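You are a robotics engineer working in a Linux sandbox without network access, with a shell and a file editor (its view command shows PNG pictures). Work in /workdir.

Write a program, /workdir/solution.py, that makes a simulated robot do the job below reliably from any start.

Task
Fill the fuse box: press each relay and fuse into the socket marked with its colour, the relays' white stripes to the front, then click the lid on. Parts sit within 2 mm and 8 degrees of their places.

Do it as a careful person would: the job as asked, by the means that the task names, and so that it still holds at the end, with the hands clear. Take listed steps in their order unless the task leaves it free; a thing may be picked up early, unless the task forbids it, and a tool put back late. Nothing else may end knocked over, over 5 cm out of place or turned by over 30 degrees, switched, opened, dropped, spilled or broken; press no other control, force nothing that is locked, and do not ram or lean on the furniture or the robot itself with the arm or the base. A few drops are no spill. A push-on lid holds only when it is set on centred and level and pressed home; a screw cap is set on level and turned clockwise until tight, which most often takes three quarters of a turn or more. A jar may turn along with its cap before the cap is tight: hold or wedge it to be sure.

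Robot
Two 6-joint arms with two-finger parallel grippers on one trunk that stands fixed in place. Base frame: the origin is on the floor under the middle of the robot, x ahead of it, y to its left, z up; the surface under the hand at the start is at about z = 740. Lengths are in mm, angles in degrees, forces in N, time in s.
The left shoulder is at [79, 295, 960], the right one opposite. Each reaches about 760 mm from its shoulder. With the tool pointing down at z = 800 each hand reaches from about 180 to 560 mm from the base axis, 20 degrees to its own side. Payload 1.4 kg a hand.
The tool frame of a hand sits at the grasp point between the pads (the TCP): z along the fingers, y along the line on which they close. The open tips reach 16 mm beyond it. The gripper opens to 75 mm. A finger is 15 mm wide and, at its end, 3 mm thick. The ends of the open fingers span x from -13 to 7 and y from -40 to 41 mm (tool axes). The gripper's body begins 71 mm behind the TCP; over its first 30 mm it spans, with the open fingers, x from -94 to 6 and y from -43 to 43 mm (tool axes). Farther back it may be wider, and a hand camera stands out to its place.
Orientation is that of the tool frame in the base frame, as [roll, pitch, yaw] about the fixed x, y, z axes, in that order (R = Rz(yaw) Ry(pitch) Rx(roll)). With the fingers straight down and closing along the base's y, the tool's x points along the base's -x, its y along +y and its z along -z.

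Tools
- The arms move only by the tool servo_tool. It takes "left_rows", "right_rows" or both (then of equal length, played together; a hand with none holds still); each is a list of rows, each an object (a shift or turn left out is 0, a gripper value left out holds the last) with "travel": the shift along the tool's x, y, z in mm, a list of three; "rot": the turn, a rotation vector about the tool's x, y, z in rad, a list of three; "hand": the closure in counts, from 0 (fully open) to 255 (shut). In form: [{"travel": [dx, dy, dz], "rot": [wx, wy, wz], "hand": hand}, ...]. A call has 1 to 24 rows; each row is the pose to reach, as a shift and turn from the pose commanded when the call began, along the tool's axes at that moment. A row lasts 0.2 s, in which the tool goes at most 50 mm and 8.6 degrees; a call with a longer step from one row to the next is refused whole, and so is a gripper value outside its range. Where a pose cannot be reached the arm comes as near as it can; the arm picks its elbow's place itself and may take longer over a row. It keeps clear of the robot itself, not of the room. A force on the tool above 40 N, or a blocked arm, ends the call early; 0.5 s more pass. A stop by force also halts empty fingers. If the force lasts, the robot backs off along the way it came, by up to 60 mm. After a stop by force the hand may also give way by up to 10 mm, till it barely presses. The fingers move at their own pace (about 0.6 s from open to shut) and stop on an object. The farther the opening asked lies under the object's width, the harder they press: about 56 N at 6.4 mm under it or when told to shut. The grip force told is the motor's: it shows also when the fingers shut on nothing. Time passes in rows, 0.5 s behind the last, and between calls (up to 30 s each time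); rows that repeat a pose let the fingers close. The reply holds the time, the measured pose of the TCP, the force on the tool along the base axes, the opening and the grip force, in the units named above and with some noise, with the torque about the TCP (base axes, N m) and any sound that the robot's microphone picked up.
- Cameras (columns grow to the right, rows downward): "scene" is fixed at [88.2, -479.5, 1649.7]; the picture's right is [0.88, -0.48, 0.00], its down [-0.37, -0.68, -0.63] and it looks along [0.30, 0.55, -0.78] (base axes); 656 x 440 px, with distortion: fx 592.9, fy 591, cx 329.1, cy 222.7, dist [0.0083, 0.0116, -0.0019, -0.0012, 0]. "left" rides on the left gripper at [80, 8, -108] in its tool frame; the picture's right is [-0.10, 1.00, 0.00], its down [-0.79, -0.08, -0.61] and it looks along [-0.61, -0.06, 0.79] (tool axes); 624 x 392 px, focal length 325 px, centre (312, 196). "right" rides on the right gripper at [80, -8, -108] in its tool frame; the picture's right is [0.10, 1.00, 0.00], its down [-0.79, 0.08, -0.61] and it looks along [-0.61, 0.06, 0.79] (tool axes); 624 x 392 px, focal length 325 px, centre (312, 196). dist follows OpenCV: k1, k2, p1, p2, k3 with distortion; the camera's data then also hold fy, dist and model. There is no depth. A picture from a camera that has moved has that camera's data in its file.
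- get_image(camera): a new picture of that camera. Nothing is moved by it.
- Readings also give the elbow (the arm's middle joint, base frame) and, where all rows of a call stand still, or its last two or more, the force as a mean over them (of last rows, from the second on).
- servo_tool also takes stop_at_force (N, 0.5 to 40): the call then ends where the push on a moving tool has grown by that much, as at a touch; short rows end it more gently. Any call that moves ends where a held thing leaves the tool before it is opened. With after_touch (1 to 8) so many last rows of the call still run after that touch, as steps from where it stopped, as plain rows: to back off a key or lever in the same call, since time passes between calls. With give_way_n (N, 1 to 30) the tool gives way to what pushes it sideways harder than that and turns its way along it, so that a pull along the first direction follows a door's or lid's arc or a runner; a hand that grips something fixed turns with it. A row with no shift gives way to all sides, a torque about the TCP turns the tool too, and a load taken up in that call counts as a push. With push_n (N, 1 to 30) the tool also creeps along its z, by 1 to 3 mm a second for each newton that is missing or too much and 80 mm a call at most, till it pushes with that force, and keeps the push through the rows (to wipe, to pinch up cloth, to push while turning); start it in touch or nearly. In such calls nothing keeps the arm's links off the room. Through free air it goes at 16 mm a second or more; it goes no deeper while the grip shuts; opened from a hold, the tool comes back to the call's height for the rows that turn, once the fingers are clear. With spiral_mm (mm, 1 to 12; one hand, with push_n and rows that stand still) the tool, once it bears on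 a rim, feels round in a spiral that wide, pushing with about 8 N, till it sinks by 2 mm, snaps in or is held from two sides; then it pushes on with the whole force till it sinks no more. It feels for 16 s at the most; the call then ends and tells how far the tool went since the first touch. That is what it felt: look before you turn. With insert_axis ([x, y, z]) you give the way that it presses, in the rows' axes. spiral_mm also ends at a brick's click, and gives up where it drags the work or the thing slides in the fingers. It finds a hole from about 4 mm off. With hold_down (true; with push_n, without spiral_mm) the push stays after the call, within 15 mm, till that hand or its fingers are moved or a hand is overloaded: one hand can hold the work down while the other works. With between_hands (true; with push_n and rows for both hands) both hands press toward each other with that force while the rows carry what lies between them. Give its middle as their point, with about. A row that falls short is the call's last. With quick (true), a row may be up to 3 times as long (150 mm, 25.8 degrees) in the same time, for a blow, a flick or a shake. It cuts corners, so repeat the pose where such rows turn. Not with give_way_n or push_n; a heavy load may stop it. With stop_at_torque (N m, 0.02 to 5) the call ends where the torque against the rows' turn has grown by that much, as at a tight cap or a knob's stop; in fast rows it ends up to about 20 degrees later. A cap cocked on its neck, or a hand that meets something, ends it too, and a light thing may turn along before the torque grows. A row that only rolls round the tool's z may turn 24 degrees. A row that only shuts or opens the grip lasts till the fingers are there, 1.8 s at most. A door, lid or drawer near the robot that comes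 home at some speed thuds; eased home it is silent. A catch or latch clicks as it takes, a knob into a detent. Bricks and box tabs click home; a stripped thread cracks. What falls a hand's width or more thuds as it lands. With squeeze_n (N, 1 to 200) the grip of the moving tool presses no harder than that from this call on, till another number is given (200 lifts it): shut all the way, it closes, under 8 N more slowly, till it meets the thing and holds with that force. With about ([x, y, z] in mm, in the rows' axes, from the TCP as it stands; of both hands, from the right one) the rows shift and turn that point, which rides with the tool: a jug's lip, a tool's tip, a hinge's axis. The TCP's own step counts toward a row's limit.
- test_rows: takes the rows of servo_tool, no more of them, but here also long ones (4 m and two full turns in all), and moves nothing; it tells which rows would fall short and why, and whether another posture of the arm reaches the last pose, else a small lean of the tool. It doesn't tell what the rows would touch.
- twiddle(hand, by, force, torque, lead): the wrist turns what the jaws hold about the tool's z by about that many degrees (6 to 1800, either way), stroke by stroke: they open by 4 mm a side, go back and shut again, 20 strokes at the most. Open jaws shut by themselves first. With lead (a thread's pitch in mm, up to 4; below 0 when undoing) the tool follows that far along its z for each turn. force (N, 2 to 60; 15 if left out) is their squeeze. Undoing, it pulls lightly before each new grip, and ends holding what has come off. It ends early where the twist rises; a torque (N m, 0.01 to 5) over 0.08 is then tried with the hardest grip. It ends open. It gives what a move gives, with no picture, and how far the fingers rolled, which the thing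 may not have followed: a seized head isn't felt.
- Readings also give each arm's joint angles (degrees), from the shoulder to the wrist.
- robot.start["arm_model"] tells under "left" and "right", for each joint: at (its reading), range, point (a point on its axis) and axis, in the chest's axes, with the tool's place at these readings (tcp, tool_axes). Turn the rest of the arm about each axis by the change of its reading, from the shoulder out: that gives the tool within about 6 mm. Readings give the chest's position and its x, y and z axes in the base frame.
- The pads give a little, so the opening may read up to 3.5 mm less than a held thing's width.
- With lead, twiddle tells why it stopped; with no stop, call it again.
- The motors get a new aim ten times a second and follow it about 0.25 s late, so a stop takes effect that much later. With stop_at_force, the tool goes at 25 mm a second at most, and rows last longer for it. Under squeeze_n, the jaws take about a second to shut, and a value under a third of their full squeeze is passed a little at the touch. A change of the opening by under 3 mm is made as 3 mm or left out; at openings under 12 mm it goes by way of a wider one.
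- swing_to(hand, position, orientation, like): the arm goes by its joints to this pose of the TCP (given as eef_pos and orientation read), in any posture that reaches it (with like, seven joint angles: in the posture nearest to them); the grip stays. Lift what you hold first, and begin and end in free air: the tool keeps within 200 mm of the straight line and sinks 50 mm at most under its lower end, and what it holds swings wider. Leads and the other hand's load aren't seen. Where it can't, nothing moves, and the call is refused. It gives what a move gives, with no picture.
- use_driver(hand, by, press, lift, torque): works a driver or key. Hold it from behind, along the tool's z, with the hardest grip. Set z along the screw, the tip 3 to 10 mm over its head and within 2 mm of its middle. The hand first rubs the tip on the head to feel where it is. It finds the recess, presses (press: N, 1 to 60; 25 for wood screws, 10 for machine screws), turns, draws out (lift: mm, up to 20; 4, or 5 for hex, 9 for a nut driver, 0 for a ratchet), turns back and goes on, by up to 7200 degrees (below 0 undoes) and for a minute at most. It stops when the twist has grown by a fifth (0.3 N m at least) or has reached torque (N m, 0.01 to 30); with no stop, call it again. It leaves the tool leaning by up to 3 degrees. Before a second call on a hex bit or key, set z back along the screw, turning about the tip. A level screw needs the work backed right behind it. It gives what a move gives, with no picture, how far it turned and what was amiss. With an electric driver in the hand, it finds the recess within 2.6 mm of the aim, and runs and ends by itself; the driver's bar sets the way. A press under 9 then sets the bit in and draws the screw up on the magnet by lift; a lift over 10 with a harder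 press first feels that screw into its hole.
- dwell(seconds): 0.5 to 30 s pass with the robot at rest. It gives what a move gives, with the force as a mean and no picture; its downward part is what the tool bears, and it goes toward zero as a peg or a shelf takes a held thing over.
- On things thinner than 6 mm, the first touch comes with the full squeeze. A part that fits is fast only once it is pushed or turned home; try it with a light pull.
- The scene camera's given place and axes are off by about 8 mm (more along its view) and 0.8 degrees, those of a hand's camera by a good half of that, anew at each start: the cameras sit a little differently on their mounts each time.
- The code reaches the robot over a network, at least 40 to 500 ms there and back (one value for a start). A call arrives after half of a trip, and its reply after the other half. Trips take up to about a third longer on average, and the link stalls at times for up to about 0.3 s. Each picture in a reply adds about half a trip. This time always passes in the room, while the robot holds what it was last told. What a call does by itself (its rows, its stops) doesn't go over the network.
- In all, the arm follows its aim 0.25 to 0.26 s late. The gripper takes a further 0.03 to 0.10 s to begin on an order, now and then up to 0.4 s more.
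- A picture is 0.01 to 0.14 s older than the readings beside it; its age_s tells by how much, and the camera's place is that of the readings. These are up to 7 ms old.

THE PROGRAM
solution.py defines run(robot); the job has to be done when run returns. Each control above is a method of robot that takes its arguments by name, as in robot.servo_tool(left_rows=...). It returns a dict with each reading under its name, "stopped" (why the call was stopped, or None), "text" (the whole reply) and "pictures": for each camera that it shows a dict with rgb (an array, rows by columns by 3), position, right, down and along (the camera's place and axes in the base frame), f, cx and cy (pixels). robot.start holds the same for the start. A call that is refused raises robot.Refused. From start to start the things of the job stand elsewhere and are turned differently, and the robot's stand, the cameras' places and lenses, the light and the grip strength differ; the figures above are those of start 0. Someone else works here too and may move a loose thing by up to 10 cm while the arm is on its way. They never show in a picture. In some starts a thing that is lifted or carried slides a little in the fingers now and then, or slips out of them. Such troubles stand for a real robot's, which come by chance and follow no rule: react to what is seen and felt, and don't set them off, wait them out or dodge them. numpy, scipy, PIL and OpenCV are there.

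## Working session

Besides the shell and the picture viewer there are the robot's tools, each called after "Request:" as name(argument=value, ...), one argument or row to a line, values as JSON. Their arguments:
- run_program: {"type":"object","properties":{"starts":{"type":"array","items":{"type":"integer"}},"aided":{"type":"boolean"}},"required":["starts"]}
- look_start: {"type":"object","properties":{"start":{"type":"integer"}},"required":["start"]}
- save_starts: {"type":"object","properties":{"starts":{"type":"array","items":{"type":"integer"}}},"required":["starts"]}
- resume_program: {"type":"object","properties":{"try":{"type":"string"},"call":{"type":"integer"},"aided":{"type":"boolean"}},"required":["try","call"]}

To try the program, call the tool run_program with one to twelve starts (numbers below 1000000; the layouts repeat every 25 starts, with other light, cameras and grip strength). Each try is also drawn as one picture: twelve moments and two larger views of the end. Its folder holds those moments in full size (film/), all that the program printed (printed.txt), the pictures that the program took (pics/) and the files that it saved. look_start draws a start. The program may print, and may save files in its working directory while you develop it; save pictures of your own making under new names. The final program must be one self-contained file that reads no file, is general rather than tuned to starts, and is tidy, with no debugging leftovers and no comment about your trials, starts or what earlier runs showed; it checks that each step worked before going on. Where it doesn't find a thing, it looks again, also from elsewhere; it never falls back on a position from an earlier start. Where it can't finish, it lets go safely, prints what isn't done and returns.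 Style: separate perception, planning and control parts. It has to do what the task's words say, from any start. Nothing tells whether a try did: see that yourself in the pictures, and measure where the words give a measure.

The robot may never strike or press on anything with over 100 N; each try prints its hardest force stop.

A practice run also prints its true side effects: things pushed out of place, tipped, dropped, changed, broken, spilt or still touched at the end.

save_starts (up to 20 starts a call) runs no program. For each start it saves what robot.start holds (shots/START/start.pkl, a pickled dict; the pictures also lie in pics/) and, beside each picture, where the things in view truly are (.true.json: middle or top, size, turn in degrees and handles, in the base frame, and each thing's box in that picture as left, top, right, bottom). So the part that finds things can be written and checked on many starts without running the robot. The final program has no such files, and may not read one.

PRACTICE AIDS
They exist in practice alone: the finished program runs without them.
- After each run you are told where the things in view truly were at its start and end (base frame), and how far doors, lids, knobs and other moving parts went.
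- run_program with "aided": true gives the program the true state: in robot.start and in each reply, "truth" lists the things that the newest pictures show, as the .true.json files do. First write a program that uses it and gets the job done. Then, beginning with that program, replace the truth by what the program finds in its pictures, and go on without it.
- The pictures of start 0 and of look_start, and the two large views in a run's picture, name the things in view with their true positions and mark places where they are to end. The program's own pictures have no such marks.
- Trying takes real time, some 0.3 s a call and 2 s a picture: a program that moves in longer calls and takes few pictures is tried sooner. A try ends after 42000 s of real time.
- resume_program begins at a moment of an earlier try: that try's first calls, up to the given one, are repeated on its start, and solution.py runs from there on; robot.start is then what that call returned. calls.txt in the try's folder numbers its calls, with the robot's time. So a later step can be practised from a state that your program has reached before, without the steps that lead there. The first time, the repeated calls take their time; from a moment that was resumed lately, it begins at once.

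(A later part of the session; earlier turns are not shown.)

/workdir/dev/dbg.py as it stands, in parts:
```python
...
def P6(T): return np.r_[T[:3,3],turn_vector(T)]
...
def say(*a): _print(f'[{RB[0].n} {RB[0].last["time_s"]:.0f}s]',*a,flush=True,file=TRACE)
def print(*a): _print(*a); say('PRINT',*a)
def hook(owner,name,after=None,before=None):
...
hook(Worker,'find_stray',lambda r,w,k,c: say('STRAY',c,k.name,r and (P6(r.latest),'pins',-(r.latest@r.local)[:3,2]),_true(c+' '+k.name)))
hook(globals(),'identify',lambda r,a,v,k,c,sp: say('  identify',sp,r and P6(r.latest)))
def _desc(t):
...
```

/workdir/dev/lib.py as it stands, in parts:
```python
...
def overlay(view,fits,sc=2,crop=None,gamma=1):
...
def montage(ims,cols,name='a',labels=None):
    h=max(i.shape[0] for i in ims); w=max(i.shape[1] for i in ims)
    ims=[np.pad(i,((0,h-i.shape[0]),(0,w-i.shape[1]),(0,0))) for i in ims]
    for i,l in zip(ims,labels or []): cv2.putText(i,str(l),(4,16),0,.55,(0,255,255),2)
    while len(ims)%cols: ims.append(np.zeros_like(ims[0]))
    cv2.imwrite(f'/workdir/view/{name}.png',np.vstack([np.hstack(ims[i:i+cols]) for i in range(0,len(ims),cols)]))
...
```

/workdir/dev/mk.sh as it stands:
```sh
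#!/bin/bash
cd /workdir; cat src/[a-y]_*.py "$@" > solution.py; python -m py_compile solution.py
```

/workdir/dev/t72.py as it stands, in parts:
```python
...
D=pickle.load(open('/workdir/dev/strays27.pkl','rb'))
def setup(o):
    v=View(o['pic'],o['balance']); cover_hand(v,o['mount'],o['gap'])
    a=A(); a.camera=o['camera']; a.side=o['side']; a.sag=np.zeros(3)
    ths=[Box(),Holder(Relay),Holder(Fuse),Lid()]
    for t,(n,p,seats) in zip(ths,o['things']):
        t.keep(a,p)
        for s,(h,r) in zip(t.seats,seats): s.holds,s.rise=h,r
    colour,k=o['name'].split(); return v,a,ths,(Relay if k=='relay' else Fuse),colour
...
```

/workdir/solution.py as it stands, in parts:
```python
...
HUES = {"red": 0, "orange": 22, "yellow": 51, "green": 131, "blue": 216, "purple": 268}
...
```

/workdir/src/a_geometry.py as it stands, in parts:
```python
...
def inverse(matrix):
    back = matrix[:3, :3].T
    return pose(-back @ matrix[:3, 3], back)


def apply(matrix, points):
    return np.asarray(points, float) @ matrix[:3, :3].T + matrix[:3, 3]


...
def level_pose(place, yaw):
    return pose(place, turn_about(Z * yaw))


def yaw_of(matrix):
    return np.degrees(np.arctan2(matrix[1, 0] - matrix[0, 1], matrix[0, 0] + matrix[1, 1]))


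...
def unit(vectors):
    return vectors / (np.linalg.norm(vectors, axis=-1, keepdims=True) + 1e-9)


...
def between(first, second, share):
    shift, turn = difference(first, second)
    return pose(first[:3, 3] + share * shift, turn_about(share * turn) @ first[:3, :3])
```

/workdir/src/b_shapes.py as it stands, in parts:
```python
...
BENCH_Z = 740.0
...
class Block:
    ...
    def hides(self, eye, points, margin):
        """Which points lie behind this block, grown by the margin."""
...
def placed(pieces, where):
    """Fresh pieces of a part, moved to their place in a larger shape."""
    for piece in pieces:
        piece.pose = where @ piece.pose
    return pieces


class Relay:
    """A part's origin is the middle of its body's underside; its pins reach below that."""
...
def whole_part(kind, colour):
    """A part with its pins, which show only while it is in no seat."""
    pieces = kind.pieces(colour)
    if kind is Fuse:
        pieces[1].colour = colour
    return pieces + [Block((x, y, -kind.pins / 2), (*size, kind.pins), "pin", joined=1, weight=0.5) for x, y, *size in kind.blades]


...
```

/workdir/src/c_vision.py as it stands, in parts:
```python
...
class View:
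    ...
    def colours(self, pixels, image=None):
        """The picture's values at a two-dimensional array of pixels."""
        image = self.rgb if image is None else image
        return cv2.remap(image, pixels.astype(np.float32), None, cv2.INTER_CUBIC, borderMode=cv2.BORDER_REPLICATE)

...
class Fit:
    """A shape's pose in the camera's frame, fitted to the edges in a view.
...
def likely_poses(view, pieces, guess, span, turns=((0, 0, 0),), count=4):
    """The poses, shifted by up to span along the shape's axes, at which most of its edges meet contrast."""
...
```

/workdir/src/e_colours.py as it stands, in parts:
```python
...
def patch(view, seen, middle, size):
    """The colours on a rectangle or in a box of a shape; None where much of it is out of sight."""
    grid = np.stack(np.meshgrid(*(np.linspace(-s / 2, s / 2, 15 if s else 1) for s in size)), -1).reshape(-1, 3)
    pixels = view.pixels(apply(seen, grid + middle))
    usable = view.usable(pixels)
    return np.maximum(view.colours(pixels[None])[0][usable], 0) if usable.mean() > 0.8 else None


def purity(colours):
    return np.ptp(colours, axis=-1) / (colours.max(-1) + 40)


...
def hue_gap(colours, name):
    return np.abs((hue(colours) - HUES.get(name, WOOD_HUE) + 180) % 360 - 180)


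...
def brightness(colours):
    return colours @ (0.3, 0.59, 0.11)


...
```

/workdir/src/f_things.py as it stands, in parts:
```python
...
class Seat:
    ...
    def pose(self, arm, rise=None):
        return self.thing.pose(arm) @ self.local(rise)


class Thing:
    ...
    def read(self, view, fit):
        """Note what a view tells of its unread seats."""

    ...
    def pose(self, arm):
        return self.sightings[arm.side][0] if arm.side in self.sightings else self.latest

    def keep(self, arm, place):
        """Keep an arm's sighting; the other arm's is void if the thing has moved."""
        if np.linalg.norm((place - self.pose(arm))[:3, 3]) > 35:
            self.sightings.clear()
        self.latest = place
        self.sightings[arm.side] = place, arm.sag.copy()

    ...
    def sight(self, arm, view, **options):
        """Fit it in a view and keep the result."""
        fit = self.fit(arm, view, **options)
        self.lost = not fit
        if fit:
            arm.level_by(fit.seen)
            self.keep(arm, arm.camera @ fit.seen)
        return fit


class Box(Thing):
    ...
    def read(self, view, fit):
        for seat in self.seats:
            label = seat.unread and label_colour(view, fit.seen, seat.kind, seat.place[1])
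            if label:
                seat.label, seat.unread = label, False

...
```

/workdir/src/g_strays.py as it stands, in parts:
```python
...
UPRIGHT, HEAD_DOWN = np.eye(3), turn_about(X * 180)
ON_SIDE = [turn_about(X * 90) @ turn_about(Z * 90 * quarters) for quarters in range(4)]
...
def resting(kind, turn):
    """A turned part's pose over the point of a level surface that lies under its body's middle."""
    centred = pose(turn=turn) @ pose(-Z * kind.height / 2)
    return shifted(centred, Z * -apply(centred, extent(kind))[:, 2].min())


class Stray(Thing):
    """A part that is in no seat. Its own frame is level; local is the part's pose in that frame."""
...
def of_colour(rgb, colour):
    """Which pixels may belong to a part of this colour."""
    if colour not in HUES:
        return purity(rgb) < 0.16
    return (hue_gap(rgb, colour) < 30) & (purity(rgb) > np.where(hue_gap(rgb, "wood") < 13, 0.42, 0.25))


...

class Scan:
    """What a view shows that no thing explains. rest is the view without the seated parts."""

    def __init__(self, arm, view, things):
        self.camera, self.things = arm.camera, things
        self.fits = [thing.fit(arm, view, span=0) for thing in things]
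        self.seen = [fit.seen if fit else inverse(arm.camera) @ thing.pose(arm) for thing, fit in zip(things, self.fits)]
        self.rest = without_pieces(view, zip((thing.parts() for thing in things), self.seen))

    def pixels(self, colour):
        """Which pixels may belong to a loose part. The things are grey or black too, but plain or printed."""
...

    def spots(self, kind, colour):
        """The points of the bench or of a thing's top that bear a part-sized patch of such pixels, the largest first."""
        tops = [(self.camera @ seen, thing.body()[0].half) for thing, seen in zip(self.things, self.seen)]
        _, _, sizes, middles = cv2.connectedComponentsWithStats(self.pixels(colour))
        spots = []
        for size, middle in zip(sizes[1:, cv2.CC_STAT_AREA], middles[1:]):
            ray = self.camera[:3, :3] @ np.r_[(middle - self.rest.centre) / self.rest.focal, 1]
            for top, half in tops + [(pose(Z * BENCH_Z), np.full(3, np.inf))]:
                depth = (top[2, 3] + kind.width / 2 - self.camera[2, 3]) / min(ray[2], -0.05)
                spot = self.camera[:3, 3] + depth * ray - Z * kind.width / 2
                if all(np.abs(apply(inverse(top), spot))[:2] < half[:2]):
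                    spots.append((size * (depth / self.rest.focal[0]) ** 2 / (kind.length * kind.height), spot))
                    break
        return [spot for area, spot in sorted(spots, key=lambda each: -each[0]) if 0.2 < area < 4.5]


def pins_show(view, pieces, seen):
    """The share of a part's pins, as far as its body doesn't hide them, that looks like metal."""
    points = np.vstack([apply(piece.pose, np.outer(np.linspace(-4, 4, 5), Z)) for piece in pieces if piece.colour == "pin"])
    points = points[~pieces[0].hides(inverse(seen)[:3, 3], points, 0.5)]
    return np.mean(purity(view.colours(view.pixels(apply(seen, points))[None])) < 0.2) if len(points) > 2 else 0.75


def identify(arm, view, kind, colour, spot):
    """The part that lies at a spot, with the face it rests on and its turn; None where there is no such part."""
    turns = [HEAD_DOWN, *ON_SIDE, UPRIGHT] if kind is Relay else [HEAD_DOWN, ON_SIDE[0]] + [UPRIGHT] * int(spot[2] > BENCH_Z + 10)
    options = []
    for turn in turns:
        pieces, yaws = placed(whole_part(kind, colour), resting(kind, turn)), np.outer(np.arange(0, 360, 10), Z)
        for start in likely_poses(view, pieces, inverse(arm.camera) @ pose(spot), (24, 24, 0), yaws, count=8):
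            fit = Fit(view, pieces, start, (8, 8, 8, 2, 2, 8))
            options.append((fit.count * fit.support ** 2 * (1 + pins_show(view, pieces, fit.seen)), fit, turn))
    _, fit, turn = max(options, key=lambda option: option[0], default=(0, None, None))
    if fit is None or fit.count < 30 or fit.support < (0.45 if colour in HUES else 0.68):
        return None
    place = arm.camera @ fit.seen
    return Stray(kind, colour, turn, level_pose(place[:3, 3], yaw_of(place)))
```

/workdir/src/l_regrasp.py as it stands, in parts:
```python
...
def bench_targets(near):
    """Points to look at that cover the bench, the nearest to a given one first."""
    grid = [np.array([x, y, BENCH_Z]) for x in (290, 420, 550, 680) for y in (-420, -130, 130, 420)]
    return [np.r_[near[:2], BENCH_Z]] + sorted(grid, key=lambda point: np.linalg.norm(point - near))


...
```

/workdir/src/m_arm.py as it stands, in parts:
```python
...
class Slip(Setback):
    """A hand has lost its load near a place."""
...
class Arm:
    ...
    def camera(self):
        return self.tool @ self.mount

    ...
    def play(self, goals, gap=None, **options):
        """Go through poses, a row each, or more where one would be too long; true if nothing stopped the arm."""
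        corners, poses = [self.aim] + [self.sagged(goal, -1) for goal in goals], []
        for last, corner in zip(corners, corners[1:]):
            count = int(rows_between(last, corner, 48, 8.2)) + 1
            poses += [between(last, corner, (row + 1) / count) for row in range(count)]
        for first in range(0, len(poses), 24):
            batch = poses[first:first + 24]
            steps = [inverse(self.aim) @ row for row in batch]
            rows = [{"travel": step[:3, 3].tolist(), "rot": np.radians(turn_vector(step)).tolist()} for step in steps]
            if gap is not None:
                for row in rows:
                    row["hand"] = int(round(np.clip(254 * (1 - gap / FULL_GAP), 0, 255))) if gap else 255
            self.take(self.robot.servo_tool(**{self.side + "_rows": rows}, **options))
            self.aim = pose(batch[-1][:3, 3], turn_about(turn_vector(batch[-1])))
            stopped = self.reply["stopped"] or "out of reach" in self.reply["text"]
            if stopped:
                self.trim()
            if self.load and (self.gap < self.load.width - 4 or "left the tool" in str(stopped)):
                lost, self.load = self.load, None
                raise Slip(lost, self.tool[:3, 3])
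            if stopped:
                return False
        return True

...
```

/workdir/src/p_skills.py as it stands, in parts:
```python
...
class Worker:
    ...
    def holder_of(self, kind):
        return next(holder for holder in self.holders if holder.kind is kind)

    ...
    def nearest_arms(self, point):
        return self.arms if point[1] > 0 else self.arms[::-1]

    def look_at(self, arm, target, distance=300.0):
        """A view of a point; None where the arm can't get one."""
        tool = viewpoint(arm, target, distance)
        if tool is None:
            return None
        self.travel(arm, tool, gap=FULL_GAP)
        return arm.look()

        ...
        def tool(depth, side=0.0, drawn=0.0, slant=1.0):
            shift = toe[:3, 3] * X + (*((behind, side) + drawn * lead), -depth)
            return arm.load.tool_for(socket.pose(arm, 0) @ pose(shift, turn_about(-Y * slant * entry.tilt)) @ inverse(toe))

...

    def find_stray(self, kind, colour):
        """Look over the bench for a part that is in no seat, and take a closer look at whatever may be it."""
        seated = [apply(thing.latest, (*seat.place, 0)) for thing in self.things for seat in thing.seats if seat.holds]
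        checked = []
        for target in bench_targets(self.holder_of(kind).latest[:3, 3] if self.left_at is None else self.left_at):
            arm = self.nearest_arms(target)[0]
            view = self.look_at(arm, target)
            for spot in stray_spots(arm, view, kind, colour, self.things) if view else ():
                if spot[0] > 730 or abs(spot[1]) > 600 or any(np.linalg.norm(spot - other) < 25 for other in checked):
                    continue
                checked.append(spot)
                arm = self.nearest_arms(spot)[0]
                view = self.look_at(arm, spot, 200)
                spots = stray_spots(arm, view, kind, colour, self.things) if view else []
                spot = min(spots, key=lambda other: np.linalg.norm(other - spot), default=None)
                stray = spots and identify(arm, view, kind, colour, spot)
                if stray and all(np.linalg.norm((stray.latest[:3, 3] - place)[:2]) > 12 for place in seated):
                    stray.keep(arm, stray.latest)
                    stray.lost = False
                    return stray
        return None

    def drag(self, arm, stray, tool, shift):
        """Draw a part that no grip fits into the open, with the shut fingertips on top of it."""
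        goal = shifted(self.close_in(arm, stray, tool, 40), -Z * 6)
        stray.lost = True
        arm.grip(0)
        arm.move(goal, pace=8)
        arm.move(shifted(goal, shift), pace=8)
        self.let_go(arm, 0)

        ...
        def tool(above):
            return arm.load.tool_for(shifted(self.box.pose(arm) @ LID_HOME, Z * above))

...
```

View /workdir/view/a.png

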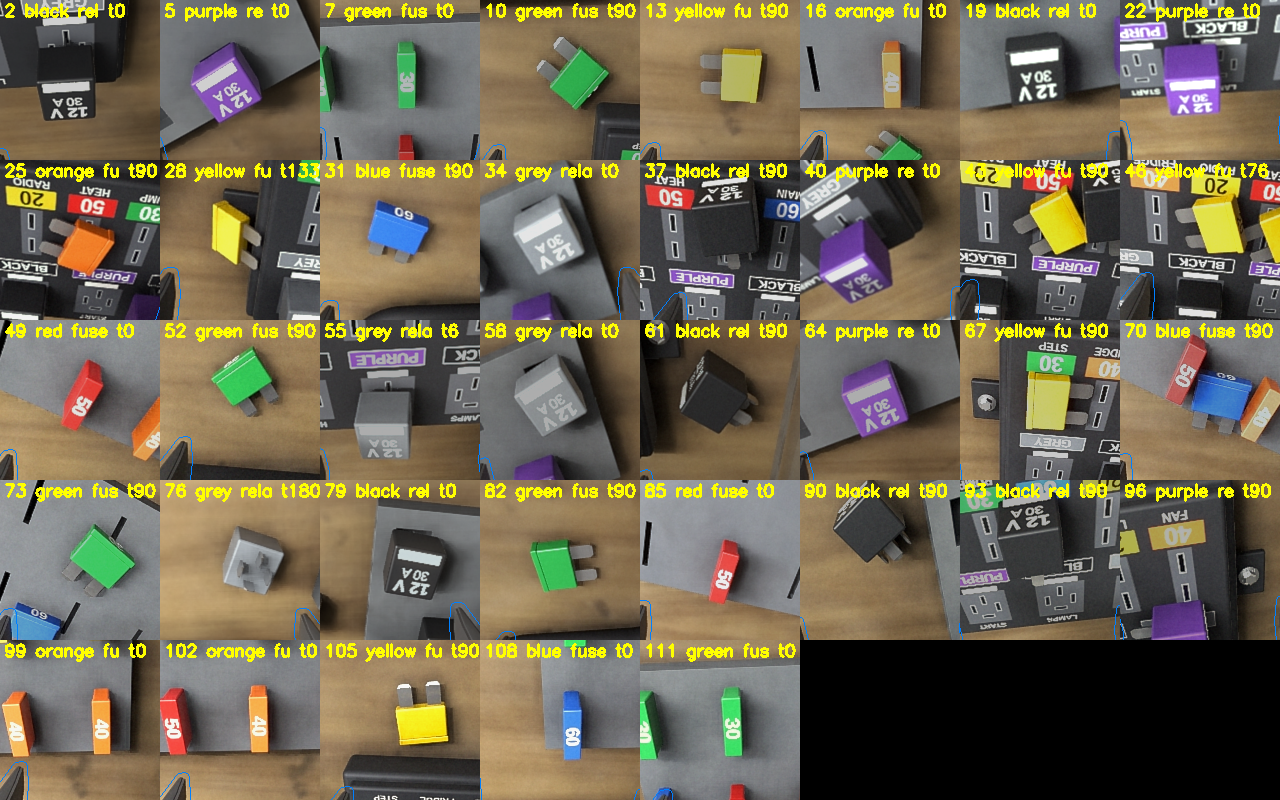

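```bash
cd /workdir; python - <<'EOF'
import re
p='src/g_strays.py'; s=open(p).read()
i=s.index('def pins_show')
s=s[:i]+'''def pins_show(view, pieces, seen):
    """The share of a part's pins, as far as its body doesn't hide them, that looks like metal."""
    points = np.vstack([apply(piece.pose, np.outer(np.linspace(-4, 4, 5), Z)) for piece in pieces if piece.colour == "pin"])
    points = points[~pieces[0].hides(inverse(seen)[:3, 3], points, 0.5)]
    return np.mean(purity(view.colours(view.pixels(apply(seen, points))[None])) < 0.2) if len(points) > 2 else 0.75


def stripe_shows(view, seen):
    """The share of a relay's stripe that is brighter than most of its top."""
    stripe, top = patch(view, seen, (-9.7, 0, Relay.height), (3, 19, 0)), patch(view, seen, (0, 0, Relay.height), (25, 25, 0))
    if stripe is None or top is None or unit(inverse(seen)[:3, 3] - Z * Relay.height)[2] < 0.15:
        return 0.75
    return np.mean(brightness(stripe) > np.median(brightness(top)) + 12)


def body_shows(view, seen, kind, colour):
    """The share of a part's body that has its colour."""
    size = np.array([kind.length, kind.width, kind.height])
    body = patch(view, seen, Z * kind.height / 2, 0.8 * size)
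    if body is None:
        return 0.0
    shade = colour in HUES or (brightness(body) > 85) == (colour == "grey")
    return np.mean(of_colour(body, colour) & shade)


def identify(arm, view, kind, colour, spot):
    """The part that lies at a spot, with the face it rests on and its turn; None where there is no such part."""
    turns = [HEAD_DOWN, *ON_SIDE, UPRIGHT] if kind is Relay else [HEAD_DOWN, ON_SIDE[0]] + [UPRIGHT] * int(spot[2] > BENCH_Z + 10)
    options = []
    for turn in turns:
        local, yaws = resting(kind, turn), np.outer(np.arange(0, 360, 10), Z)
        pieces = placed(whole_part(kind, colour), local)
        for start in likely_poses(view, pieces, inverse(arm.camera) @ pose(spot), (24, 24, 0), yaws, count=8):
            fit = Fit(view, pieces, start, (8, 8, 8, 2, 2, 8))
            body = body_shows(view, fit.seen @ local, kind, colour)
            marks = (1 + pins_show(view, pieces, fit.seen)) * (1 + (kind is Relay and stripe_shows(view, fit.seen @ local)))
            options.append((fit.count * fit.support ** 2 * marks * body, fit, turn, body))
    identify.options = sorted(options, key=lambda option: -option[0])
    _, fit, turn, body = max(options, key=lambda option: option[0], default=(0, None, None, 0))
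    if fit is None or fit.count < 30 or fit.support < (0.45 if colour in HUES else 0.68):
        return None
    place = arm.camera @ fit.seen
    return Stray(kind, colour, turn, level_pose(place[:3, 3], yaw_of(place)))


'''
open(p,'w').write(s)
EOF
cat > dev/t81.py <<'EOF'
exec(open('/workdir/dev/t72.py').read().split("if __name__")[0])
from multiprocessing import Pool
def inslot(t): return t['tilt']<10 and 763<t['centre'][2]<769
TN=lambda turn: [n for n,t in zip(['up','down','s0','s1','s2','s3'],[UPRIGHT,HEAD_DOWN,*ON_SIDE]) if t is turn][0]
def job(i):
    o=D[i]; out=[]
    v,a,ths,kind,colour=setup(o); sc=Scan(a,v,ths); sp=[s for s in sc.spots(kind,colour) if s[0]<700]
    c=np.array(o['t']['centre']); others=[np.array(t['centre']) for t in o['truth'] if t['name'].endswith(('relay','fuse'))]
    todo=[]
    if not inslot(o['t']):
        b=min(sp,key=lambda s:np.linalg.norm((s-c)[:2]),default=None)
        if b is not None and np.linalg.norm((b-c)[:2])<40: todo.append(('T',b))
        else: out.append((f'{i} {o["name"]} NOSPOT',None,'T'))
    todo+=[('F',s) for s in sp if np.linalg.norm((s-c)[:2])>35]
    for tag,s in todo:
        t0=time.process_time(); r=identify(a,sc.rest,kind,colour,s); op=identify.options
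        if not op: out.append((f'{i} {tag} none',None,tag)); continue
        m,f,turn,body=op[0]; pl=a.camera@f.seen; mid=apply(pl@resting(kind,turn),Z*(kind.height-kind.pins)/2)
        near=min(np.linalg.norm((s-x)[:2]) for x in others)
        txt=f"{i} {tag} {o['name']} t{o['t']['tilt']} -> {'OK ' if r else 'rej'} {TN(turn)} yaw {yaw_of(pl):.0f} (true {o['t']['yaw']}) err {mid-c if tag=='T' else near} sup {f.support:.2f} n {f.count} body {body:.2f} m {m:.0f} / "+' '.join(f'{TN(x[2])}:{yaw_of(a.camera@x[1].seen):.0f}:{x[0]:.0f}' for x in op[1:4])+f' {time.process_time()-t0:.1f}s'
        p=v.pixels(apply(inverse(a.camera),s+Z*12)[None])[0].astype(int); w=60; p=np.clip(p,w,(624-w,392-w))
        out.append((txt,overlay(sc.rest,[f],2,(p[0]-w,p[1]-w,p[0]+w,p[1]+w)),tag))
    return out
idx=[i for i,o in enumerate(D) if o['t'] and o['d']==200]
with Pool(2) as P: R=sum(P.map(job,idx),[])
for tag,name in (('T','a'),('F','b')):
    for t,im,g in R:
        if g==tag: print(t)
    S=[(t,im) for t,im,g in R if g==tag and im is not None]
    if S: montage([im for t,im in S],6,name,[' '.join(t.split()[:1]+t.split()[6:8]) for t,im in S])
EOF
OMP_NUM_THREADS=1 OPENBLAS_NUM_THREADS=1 python dev/t81.py
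```

```text
2 T black relay t0 -> OK  up yaw -3 (true -90.0) err [-6.91 -6.42  2.89] sup 0.91 n 101 body 0.65 m 192 / up:-3:191 up:-3:191 s1:-93:166 3.1s
10 T green fuse t90 -> OK  s0 yaw 145 (true -123.0) err [-3.85  5.61 -4.64] sup 0.78 n 62 body 1.00 m 74 / s0:145:74 s0:145:71 s0:145:71 0.7s
13 T yellow fuse t90 -> OK  s0 yaw -177 (true 87.0) err [-7.53  4.53  6.86] sup 1.00 n 82 body 1.00 m 164 / s0:-177:158 s0:-177:158 s0:3:24 0.7s
22 T purple relay t0 -> OK  up yaw -2 (true -89.0) err [-10.19  -3.94   3.45] sup 0.99 n 104 body 0.68 m 243 / up:-2:243 up:-2:243 s3:-92:110 3.0s
25 T orange fuse t90 -> OK  s0 yaw 161 (true -94.0) err [ 1.19 -3.37  2.86] sup 0.91 n 74 body 1.00 m 124 / s0:162:119 s0:161:114 s0:-19:42 1.1s
28 T yellow fuse t133 -> OK  s0 yaw -2 (true -90.0) err [  6.57  -1.5  -14.91] sup 0.48 n 35 body 0.97 m 16 / s0:-2:12 s0:-35:7 s0:-36:6 0.7s
31 T blue fuse t90 -> OK  s0 yaw -106 (true 170.0) err [-2.76 -3.55  0.78] sup 1.00 n 63 body 0.98 m 123 / s0:-105:123 s0:-106:123 s0:-106:123 0.8s
37 T black relay t90 -> OK  s1 yaw -78 (true -77.0) err [-9.46  4.95  3.32] sup 0.90 n 108 body 0.91 m 317 / up:-170:81 down:12:72 s0:90:62 3.5s
40 T purple relay t0 -> OK  up yaw -2 (true -90.0) err [ -5.89 -13.11   8.  ] sup 0.96 n 100 body 0.69 m 222 / up:-2:222 up:-3:221 up:-3:221 3.2s
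43 T yellow fuse t90 -> OK  s0 yaw -148 (true 92.0) err [ -0.79   6.46 -11.2 ] sup 0.70 n 51 body 1.00 m 50 / s0:-146:36 s0:-146:36 s0:-147:31 1.2s
46 T yellow fuse t76 -> OK  s0 yaw -167 (true -69.0) err [-12.75   4.09   5.48] sup 0.60 n 51 body 1.00 m 37 / s0:-159:31 s0:-160:28 s0:21:25 1.1s
52 T green fuse t90 -> OK  s0 yaw -51 (true -140.0) err [-9.6   3.03 -1.96] sup 0.83 n 57 body 1.00 m 78 / s0:-51:74 s0:-51:70 s0:129:17 0.7s
55 T grey relay t6 -> OK  up yaw -3 (true -88.0) err [  4.08 -10.22   7.84] sup 0.80 n 78 body 1.00 m 177 / up:-4:170 down:177:132 down:-3:127 3.0s
61 T black relay t90 -> OK  s2 yaw -40 (true 36.0) err [-3.15  0.85  2.36] sup 0.97 n 102 body 0.94 m 317 / s2:-40:317 s2:-40:316 s0:-38:144 3.1s
67 T yellow fuse t90 -> OK  s0 yaw 2 (true -95.0) err [-1.88  9.03  4.77] sup 0.97 n 88 body 1.00 m 165 / s0:2:165 s0:-178:37 s0:-3:28 1.1s
70 T blue fuse t90 -> OK  s0 yaw -97 (true 122.0) err [ 2.46  9.72 -2.41] sup 0.84 n 48 body 1.00 m 68 / s0:-97:68 s0:-98:64 up:85:56 0.9s
73 T green fuse t90 -> OK  s0 yaw -126 (true 168.0) err [  9.94   9.79 -15.37] sup 0.86 n 59 body 1.00 m 86 / s0:-125:82 s0:54:55 s0:55:37 1.0s
76 T grey relay t180 -> OK  down yaw -23 (true 67.0) err [2.32 6.51 0.01] sup 0.92 n 78 body 0.93 m 213 / down:-23:205 down:-113:175 down:67:175 2.9s
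82 T green fuse t90 -> OK  s0 yaw 14 (true -77.0) err [2.41 2.79 0.3 ] sup 0.78 n 59 body 1.00 m 71 / s0:14:71 s0:13:67 s0:14:41 0.8s
90 T black relay t90 -> OK  s1 yaw -52 (true -54.0) err [-21.07  -1.06   6.08] sup 0.86 n 101 body 0.95 m 249 / s1:-51:221 s3:-50:204 s1:-51:173 3.1s
93 T black relay t90 -> OK  s1 yaw -86 (true -88.0) err [-19.28  -3.53  10.91] sup 0.95 n 114 body 0.82 m 294 / s1:-85:254 s2:94:136 s3:94:120 3.3s
96 purple relay NOSPOT
105 T yellow fuse t90 -> OK  s0 yaw 100 (true -172.0) err [-6.72 12.19  3.57] sup 0.84 n 71 body 1.00 m 99 / s0:100:95 s0:100:95 down:101:39 0.7s
2 F black relay t0 -> rej s3 yaw 84 (true -90.0) err 69.57604178039878 sup 0.48 n 44 body 0.86 m 30 / s2:83:25 s0:82:25 s2:92:22 1.9s
2 F black relay t0 -> rej s1 yaw -92 (true -90.0) err 61.72481768734949 sup 0.66 n 45 body 0.52 m 36 / s0:7:26 s2:7:24 s1:7:24 2.0s
19 F black relay t0 -> rej s2 yaw 91 (true -86.0) err 19.62788769784982 sup 0.55 n 51 body 0.32 m 17 / s0:85:17 s3:91:17 s1:91:16 2.4s
28 F yellow fuse t133 -> OK  s0 yaw -19 (true -90.0) err 8.342735435050514 sup 0.77 n 46 body 0.92 m 50 / s0:-20:47 s0:-17:44 s0:161:43 1.2s
34 F grey relay t0 -> rej s0 yaw 24 (true -64.0) err 19.47396894459321 sup 0.56 n 54 body 0.99 m 58 / s1:21:45 s0:30:43 s1:20:40 2.2s
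37 F black relay t90 -> rej s0 yaw 110 (true -77.0) err 79.52651560754924 sup 0.49 n 41 body 0.32 m 11 / s2:109:10 s3:109:9 s1:109:8 2.7s
46 F yellow fuse t76 -> OK  s0 yaw -150 (true -69.0) err 17.578238421059318 sup 0.94 n 79 body 1.00 m 133 / s0:-151:128 s0:-151:128 s0:29:39 1.1s
55 F grey relay t6 -> rej s3 yaw 174 (true -88.0) err 93.30613893594389 sup 0.67 n 39 body 0.97 m 60 / s0:168:49 s0:174:48 s3:168:48 1.7s
58 F grey relay t0 -> rej up yaw 174 (true -59.0) err 98.95792253547005 sup 0.55 n 40 body 0.41 m 12 / s1:-91:9 up:177:9 s1:-95:7 1.7s
58 F grey relay t0 -> rej down yaw 41 (true -59.0) err 289.0382496155341 sup 0.15 n 2 body 0.00 m 0 / down:30:0 down:160:0 down:-20:0 1.5s
58 F grey relay t0 -> rej down yaw -164 (true -59.0) err 57.33708346160549 sup 0.52 n 57 body 0.71 m 38 / down:106:30 down:106:25 s1:-12:25 3.0s
58 F grey relay t0 -> rej down yaw 23 (true -59.0) err 22.12163944095405 sup 0.77 n 10 body 0.00 m 0 / down:-157:0 down:14:0 down:-67:0 2.2s
58 F grey relay t0 -> rej s3 yaw -164 (true -59.0) err 22.73301899547834 sup 0.68 n 42 body 0.70 m 46 / s1:-164:46 s0:-164:46 s2:-164:46 2.3s
58 F grey relay t0 -> rej s3 yaw 98 (true -59.0) err 95.39566113200424 sup 0.63 n 26 body 0.64 m 24 / s0:98:22 up:-107:21 s3:88:19 1.9s
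61 F black relay t90 -> rej up yaw -5 (true 36.0) err 39.41507823991531 sup 0.51 n 56 body 0.57 m 22 / s1:141:20 s0:140:17 up:-128:16 3.0s
76 F grey relay t180 -> rej s2 yaw 77 (true 67.0) err 52.450249129402394 sup 0.32 n 24 body 1.00 m 9 / s0:78:6 up:-20:1 up:-30:0 2.0s
79 F black relay t0 -> OK  s0 yaw -60 (true -106.0) err 3.3994290929656032 sup 0.91 n 88 body 0.30 m 76 / s0:-60:73 s0:-60:71 s2:-60:69 2.9s
79 F black relay t0 -> OK  down yaw 155 (true -106.0) err 7.691198460166725 sup 0.87 n 47 body 0.40 m 50 / down:-24:40 down:-114:37 up:157:36 2.3s
79 F black relay t0 -> rej down yaw -11 (true -106.0) err 57.81606535472038 sup 0.56 n 54 body 0.40 m 23 / up:-11:13 down:79:13 down:169:13 3.2s
79 F black relay t0 -> rej s3 yaw -101 (true -106.0) err 68.33451431035485 sup 0.54 n 76 body 0.36 m 33 / s1:-101:21 up:-11:14 s1:79:14 3.4s
79 F black relay t0 -> rej down yaw 87 (true -106.0) err 34.209105520767125 sup 0.42 n 10 body 0.00 m 0 / down:-80:0 down:80:0 down:-93:0 2.1s
90 F black relay t90 -> rej up yaw 160 (true -54.0) err 70.63857646481668 sup 0.22 n 20 body 0.01 m 0 / down:12:0 down:-77:0 down:-77:0 3.2s
90 F black relay t90 -> OK  down yaw 102 (true -54.0) err 53.137238992754746 sup 0.71 n 75 body 0.47 m 62 / down:12:61 down:-78:59 s2:-168:48 3.6s
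90 F black relay t90 -> rej s0 yaw -110 (true -54.0) err 170.71836645312771 sup 0.00 n 0 body 0.00 m 0 / s0:-110:0 s0:-110:0 s0:-110:0 0.6s
93 F black relay t90 -> rej down yaw -144 (true -88.0) err 254.22525515988653 sup 0.50 n 6 body 0.00 m 0 / down:36:0 down:-71:0 down:119:0 1.4s
93 F black relay t90 -> rej down yaw 61 (true -88.0) err 25.791440931832312 sup 0.61 n 31 body 0.47 m 17 / s0:-21:16 s3:149:15 down:70:14 1.7s
96 F purple relay t90 -> OK  s2 yaw 8 (true 180.0) err 104.94693106393908 sup 0.60 n 31 body 1.00 m 36 / s3:8:36 s1:9:34 up:-88:28 1.9s
102 F orange fuse t0 -> OK  up yaw -173 (true -86.0) err 13.598043720993859 sup 1.00 n 46 body 0.77 m 62 / up:7:62 up:-173:62 up:7:62 1.2s
105 F yellow fuse t90 -> OK  up yaw -173 (true -172.0) err 4.171426989778996 sup 0.90 n 47 body 0.25 m 19 / up:7:19 up:-173:18 up:7:18 1.0s
```

View /workdir/view/a.png

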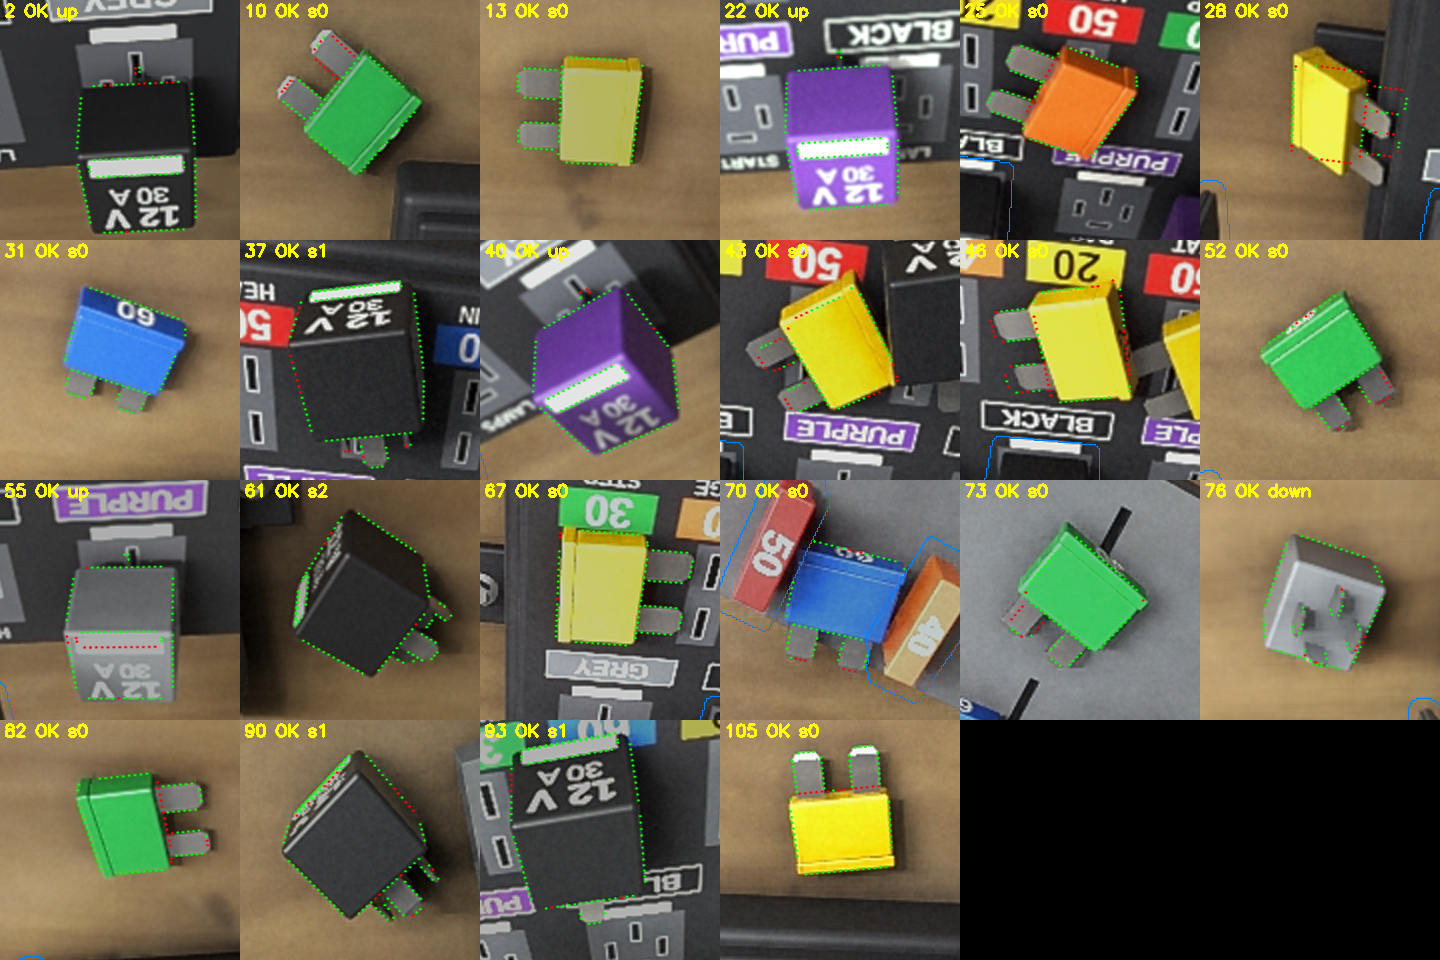

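View /workdir/view/b.png

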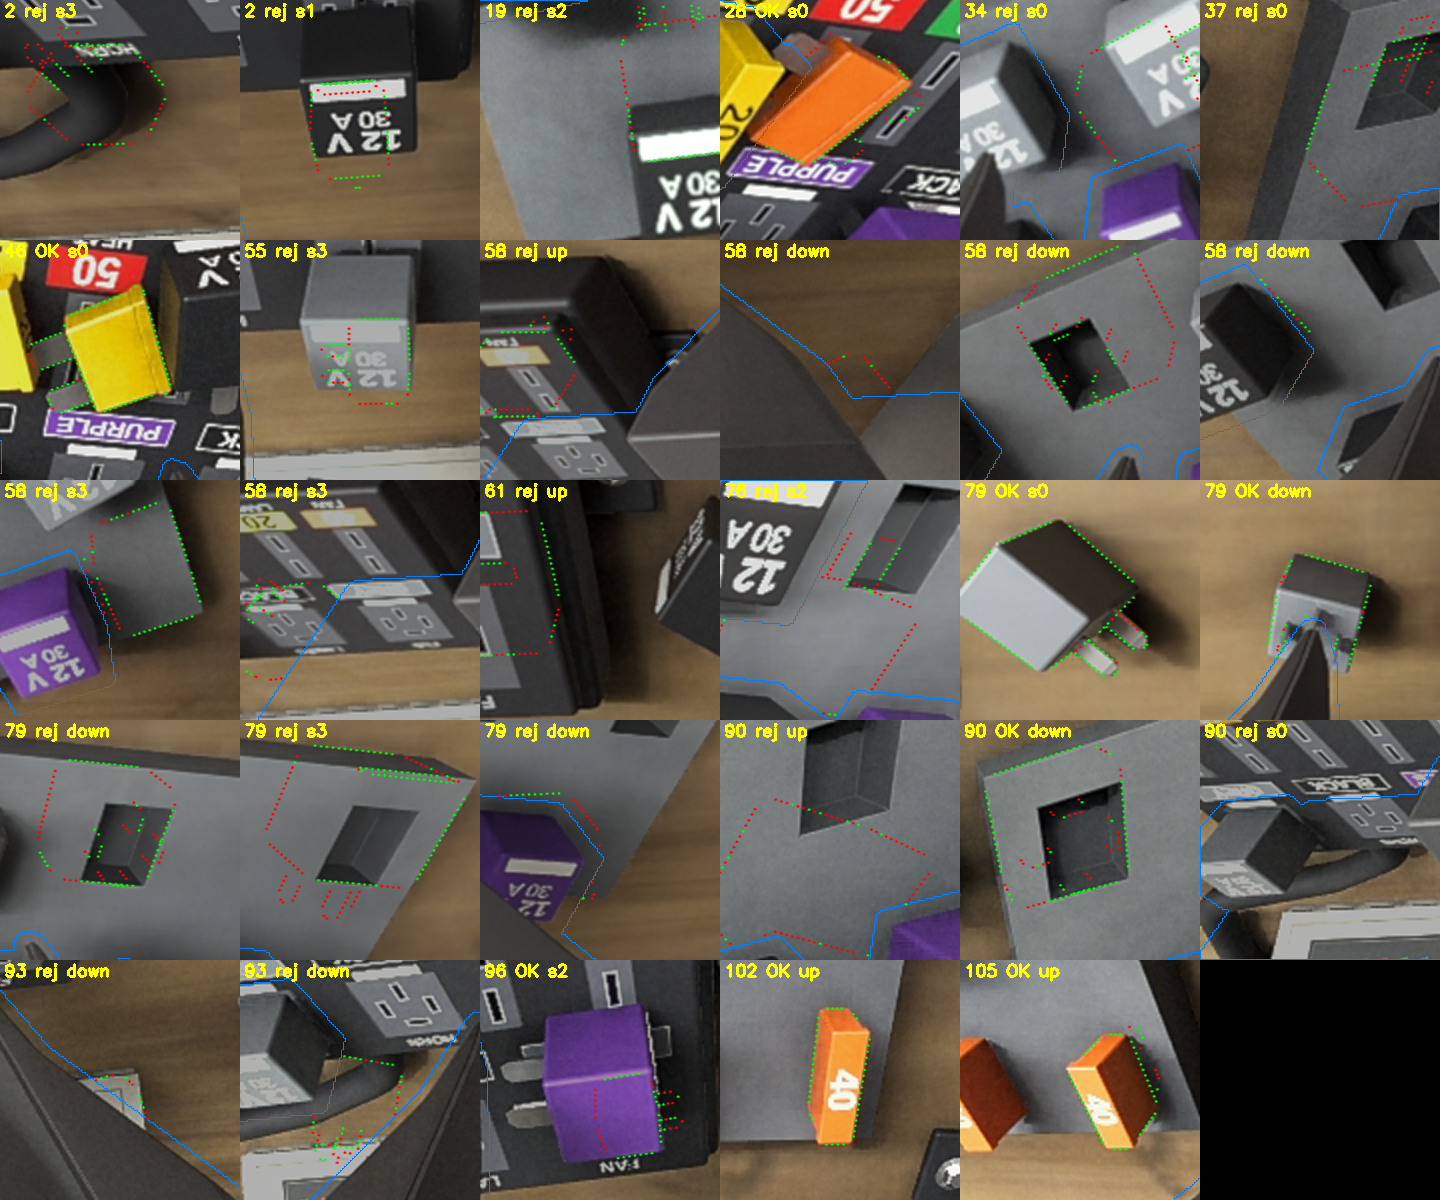

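```bash
cd /workdir; python - <<'EOF'
p='src/g_strays.py'; s=open(p).read()
i=s.index('class Scan:'); j=s.index('def pins_show'); k=s.index('def identify')
scan=s[i:j]; helpers=s[j:k]
scan=scan.replace('''        self.camera, self.things = arm.camera, things
''','''        self.arm, self.camera, self.things = arm, arm.camera, things
''')
scan=scan.replace('''    def spots(self, kind, colour):
        """The points of the bench or of a thing's top that bear a part-sized patch of such pixels, the largest first."""''','''    def spots(self, kind, colour):
        """The points within reach, on the bench or on a thing's top, that bear a part-sized patch of such pixels."""''')
scan=scan.replace('''        return [spot for area, spot in sorted(spots, key=lambda each: -each[0]) if 0.2 < area < 4.5]
''','''        return [spot for area, spot in spots if 0.2 < area < 4.5 and spot[0] < 700 and abs(spot[1]) < 600]

    def candidates(self, kind, colour, spot):
        """The ways in which a part could lie at a spot: how well each agrees with the view, the part's turn, its fit."""
        on_top = spot[2] > BENCH_Z + 10
        yaws = np.outer(np.arange(0, 360, 10), Z)
        for turn in [HEAD_DOWN, *ON_SIDE, UPRIGHT] if kind is Relay else [HEAD_DOWN, ON_SIDE[0]] + [UPRIGHT] * int(on_top):
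            local = resting(kind, turn)
            pieces = placed(whole_part(kind, colour), local)
            for start in likely_poses(self.rest, pieces, inverse(self.camera) @ pose(spot), (24, 24, 0), yaws, count=8):
                fit = Fit(self.rest, pieces, start, (8, 8, 8, 2, 2, 8))
                body = body_shows(self.rest, fit.seen @ local, kind, colour)
                if body > 0.55 and fit.count > 30 and fit.support > (0.45 if colour in HUES else 0.7):
                    pins, stripe = pins_show(self.rest, pieces, fit.seen), kind is Relay and stripe_shows(self.rest, fit.seen @ local)
                    yield fit.count * fit.support ** 2 * body * (1 + pins) * (1 + stripe), turn, fit

    def identify(self, kind, colour, near):
        """The stray part near a point; None where there is no such part."""
        options = [option for spot in self.spots(kind, colour) if np.linalg.norm((spot - near)[:2]) < 60
                   for option in self.candidates(kind, colour, spot)]
        if not options:
            return None
        _, turn, fit = max(options, key=lambda option: option[0])
        place = self.camera @ fit.seen
        stray = Stray(kind, colour, turn, level_pose(place[:3, 3], yaw_of(place)))
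        stray.keep(self.arm, stray.latest)
        return stray
''')
s=s[:i]+helpers+scan
s=s.replace("(hue_gap(rgb, colour) < 30) &","(hue_gap(rgb, colour) < 21) &")
open(p,'w').write(s)

p='src/f_things.py'; s=open(p).read()
s=s.replace('''        self.latest = place
        self.sightings[arm.side]''','''        self.latest, self.lost = place, False
        self.sightings[arm.side]''')
s=s.replace('''        self.lost = not fit
        if fit:
            arm.level_by''','''        self.lost = True
        if fit:
            arm.level_by''')
open(p,'w').write(s)

p='src/p_skills.py'; s=open(p).read()
i=s.index('    def find_stray'); j=s.index('    def drag')
s=s[:i]+'''    def scan(self, target, distance=300.0):
        """What the nearer arm sees around a point; None where it can't look there."""
        arm = self.nearest_arms(target)[0]
        view = self.look_at(arm, target, distance)
        return view and Scan(arm, view, self.things)

    def find_stray(self, kind, colour):
        """Look over the bench for a part that is in no seat, and take a closer look at whatever may be it."""
        near, checked = self.holder_of(kind).latest[:3, 3] if self.left_at is None else self.left_at, []
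        for target in bench_targets(near):
            wide = self.scan(target)
            for spot in sorted(wide.spots(kind, colour) if wide else [], key=lambda spot: np.linalg.norm(spot - near)):
                if all(np.linalg.norm(spot - other) > 25 for other in checked):
                    checked.append(spot)
                    close = self.scan(spot, 200)
                    stray = close and close.identify(kind, colour, spot)
                    if stray:
                        return stray
        return None

'''+s[j:]
open(p,'w').write(s)

p='src/m_arm.py'; s=open(p).read()
s=s.replace('''            batch = poses[first:first + 24]
''','''            batch, before = poses[first:first + 24], self.tool
''')
s=s.replace("raise Slip(lost, self.tool[:3, 3])","raise Slip(lost, between(before, self.tool, 0.6)[:3, 3])")
open(p,'w').write(s)

p='dev/dbg.py'; s=open(p).read()
s=s.replace("hook(globals(),'identify',lambda r,a,v,k,c,sp: say('  identify',sp,r and P6(r.latest)))","hook(Scan,'identify',lambda r,sc,k,c,sp: say('  identify',sp,r and P6(r.latest)))")
open(p,'w').write(s)
EOF
grep -n "doubt\|stray_spots\|at_height\|missing_parts" src/*.py dev/dbg.py
cat > dev/t82.py <<'EOF'
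exec(open('/workdir/dev/t72.py').read().split("if __name__")[0])
from multiprocessing import Pool
def inslot(t): return t['tilt']<10 and 763<t['centre'][2]<769
def job(i):
    o=D[i]; out=[]
    v,a,ths,kind,colour=setup(o); sc=Scan(a,v,ths); sp=sc.spots(kind,colour)
    c=np.array(o['t']['centre']); todo=[] if inslot(o['t']) else [('T',c)]
    todo+=[('F',s) for s in sp if np.linalg.norm((s-c)[:2])>90]
    for tag,s in todo:
        r=sc.identify(kind,colour,s)
        if (tag=='T')!=bool(r) or r: out.append(f"{i} {tag} {o['name']} t{o['t']['tilt']} {s} -> "+(f"{apply(r.latest@r.local,Z*(kind.height-kind.pins)/2)-c} yaw {yaw_of(r.latest):.0f} up {(r.latest@r.local)[:3,2]}" if r else 'NONE'))
    return out
with Pool(2) as P: print('\n'.join(sum(P.map(job,[i for i,o in enumerate(D) if o['t'] and o['d']==200]),[])))
EOF
export OMP_NUM_THREADS=1 OPENBLAS_NUM_THREADS=1; python dev/t82.py; python dev/t73.py | grep -i "miss"
```

```text
2 T black relay t0 [555. 119. 795.] -> [-6.88 -6.07  2.89] yaw -3 up [0. 0. 1.]
10 T green fuse t90 [ 438. -131.  744.] -> [-3.83  5.6  -4.62] yaw 145 up [0.57 0.82 0.  ]
13 T yellow fuse t90 [ 508. -197.  744.] -> [-7.52  4.48  6.79] yaw -177 up [-0.04  1.    0.  ]
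22 T purple relay t0 [540.  53. 795.] -> [-10.09  -4.12   3.46] yaw -2 up [0. 0. 1.]
25 T orange fuse t90 [499.  -2. 780.] -> [ 1.19 -3.45  2.76] yaw 161 up [0.33 0.95 0.  ]
28 T yellow fuse t133 [ 526. -124.  760.] -> [  6.58  -1.5  -14.91] yaw -2 up [-0.04 -1.    0.  ]
31 T blue fuse t90 [ 598. -221.  744.] -> [-2.82 -3.55  0.86] yaw -106 up [-0.96  0.27  0.  ]
37 T black relay t90 [482. -63. 790.] -> [-9.88  4.9   3.51] yaw -78 up [-0.98 -0.21  0.  ]
40 T purple relay t0 [555.  21. 795.] -> [ -5.75 -13.26   8.  ] yaw -2 up [0. 0. 1.]
43 T yellow fuse t90 [498. -92. 780.] -> [ -1.     6.44 -11.04] yaw -148 up [-0.53  0.85  0.  ]
46 T yellow fuse t76 [ 496. -127.  781.] -> [-7.98 41.56  1.17] yaw -151 up [-0.49  0.87  0.  ]
52 T green fuse t90 [ 395. -167.  744.] -> [-9.64  3.02 -1.9 ] yaw -51 up [-0.78 -0.63  0.  ]
55 T grey relay t6 [552.  18. 794.] -> [ 6.17 -9.21  7.98] yaw -3 up [0. 0. 1.]
61 T black relay t90 [553. 196. 754.] -> [-3.09  0.73  2.38] yaw -40 up [-0.64 -0.76  0.  ]
67 T yellow fuse t90 [495. -80. 780.] -> [-1.9   9.03  4.75] yaw 2 up [ 0.03 -1.    0.  ]
70 T blue fuse t90 [ 385. -267.  764.] -> [ 2.46  9.73 -2.4 ] yaw -97 up [-0.99  0.13  0.  ]
73 T green fuse t90 [ 341. -230.  764.] -> [  9.93   9.8  -15.35] yaw -126 up [-0.81  0.58  0.  ]
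76 T grey relay t180 [384.  64. 759.] -> [2.49 6.24 0.01] yaw -23 up [-0. -0. -1.]
82 T green fuse t90 [ 592. -183.  744.] -> [2.45 2.78 0.28] yaw 14 up [ 0.23 -0.97  0.  ]
90 T black relay t90 [366. 154. 754.] -> [-21.51  -0.96   6.21] yaw -52 up [-0.78 -0.62  0.  ]
93 T black relay t90 [496.   8. 790.] -> [-19.58  -3.6   11.04] yaw -86 up [-1.   -0.07  0.  ]
96 T purple relay t90 [525.  65. 790.] -> NONE
96 F purple relay t90 [627.66  43.2  740.  ] -> [129.42  -5.62 -40.18] yaw 8 up [ 0.14 -0.99  0.  ]
105 T yellow fuse t90 [ 427. -118.  744.] -> [-6.74 12.17  3.54] yaw 100 up [0.98 0.18 0.  ]
11 yellow fuse 300 tilt 90 [ 508. -197.  744.] MISS None false []
26 yellow fuse 300 tilt 133 [ 526. -124.  760.] MISS [ 529.84 -138.89  740.  ] false []
27 yellow fuse 300 tilt 133 [ 526. -124.  760.] MISS [ 532.09 -137.51  740.  ] false []
28 yellow fuse 200 tilt 133 [ 526. -124.  760.] MISS [ 530.22 -132.92  740.  ] false []
38 purple relay 300 tilt 0 [555.  21. 795.] MISS [537.02  -0.05 781.83] false []
94 purple relay 300 tilt 90 [525.  65. 790.] MISS None false []
96 purple relay 200 tilt 90 [525.  65. 790.] MISS [627.66  43.2  740.  ] false [(628, 43, 740)]
69 miss 7 false/view 0.5507246376811594
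```

```bash
cd /workdir; mkdir -p keep/src028 && cp src/*.py keep/src028/; echo "
DROP.update(left=3,chance=0.25,every=True,seed=1)" > dev/z_cfg.py; dev/mk.sh dev/dbg.py dev/z_slip.py dev/z_cfg.py
```

```text
(no output)
```

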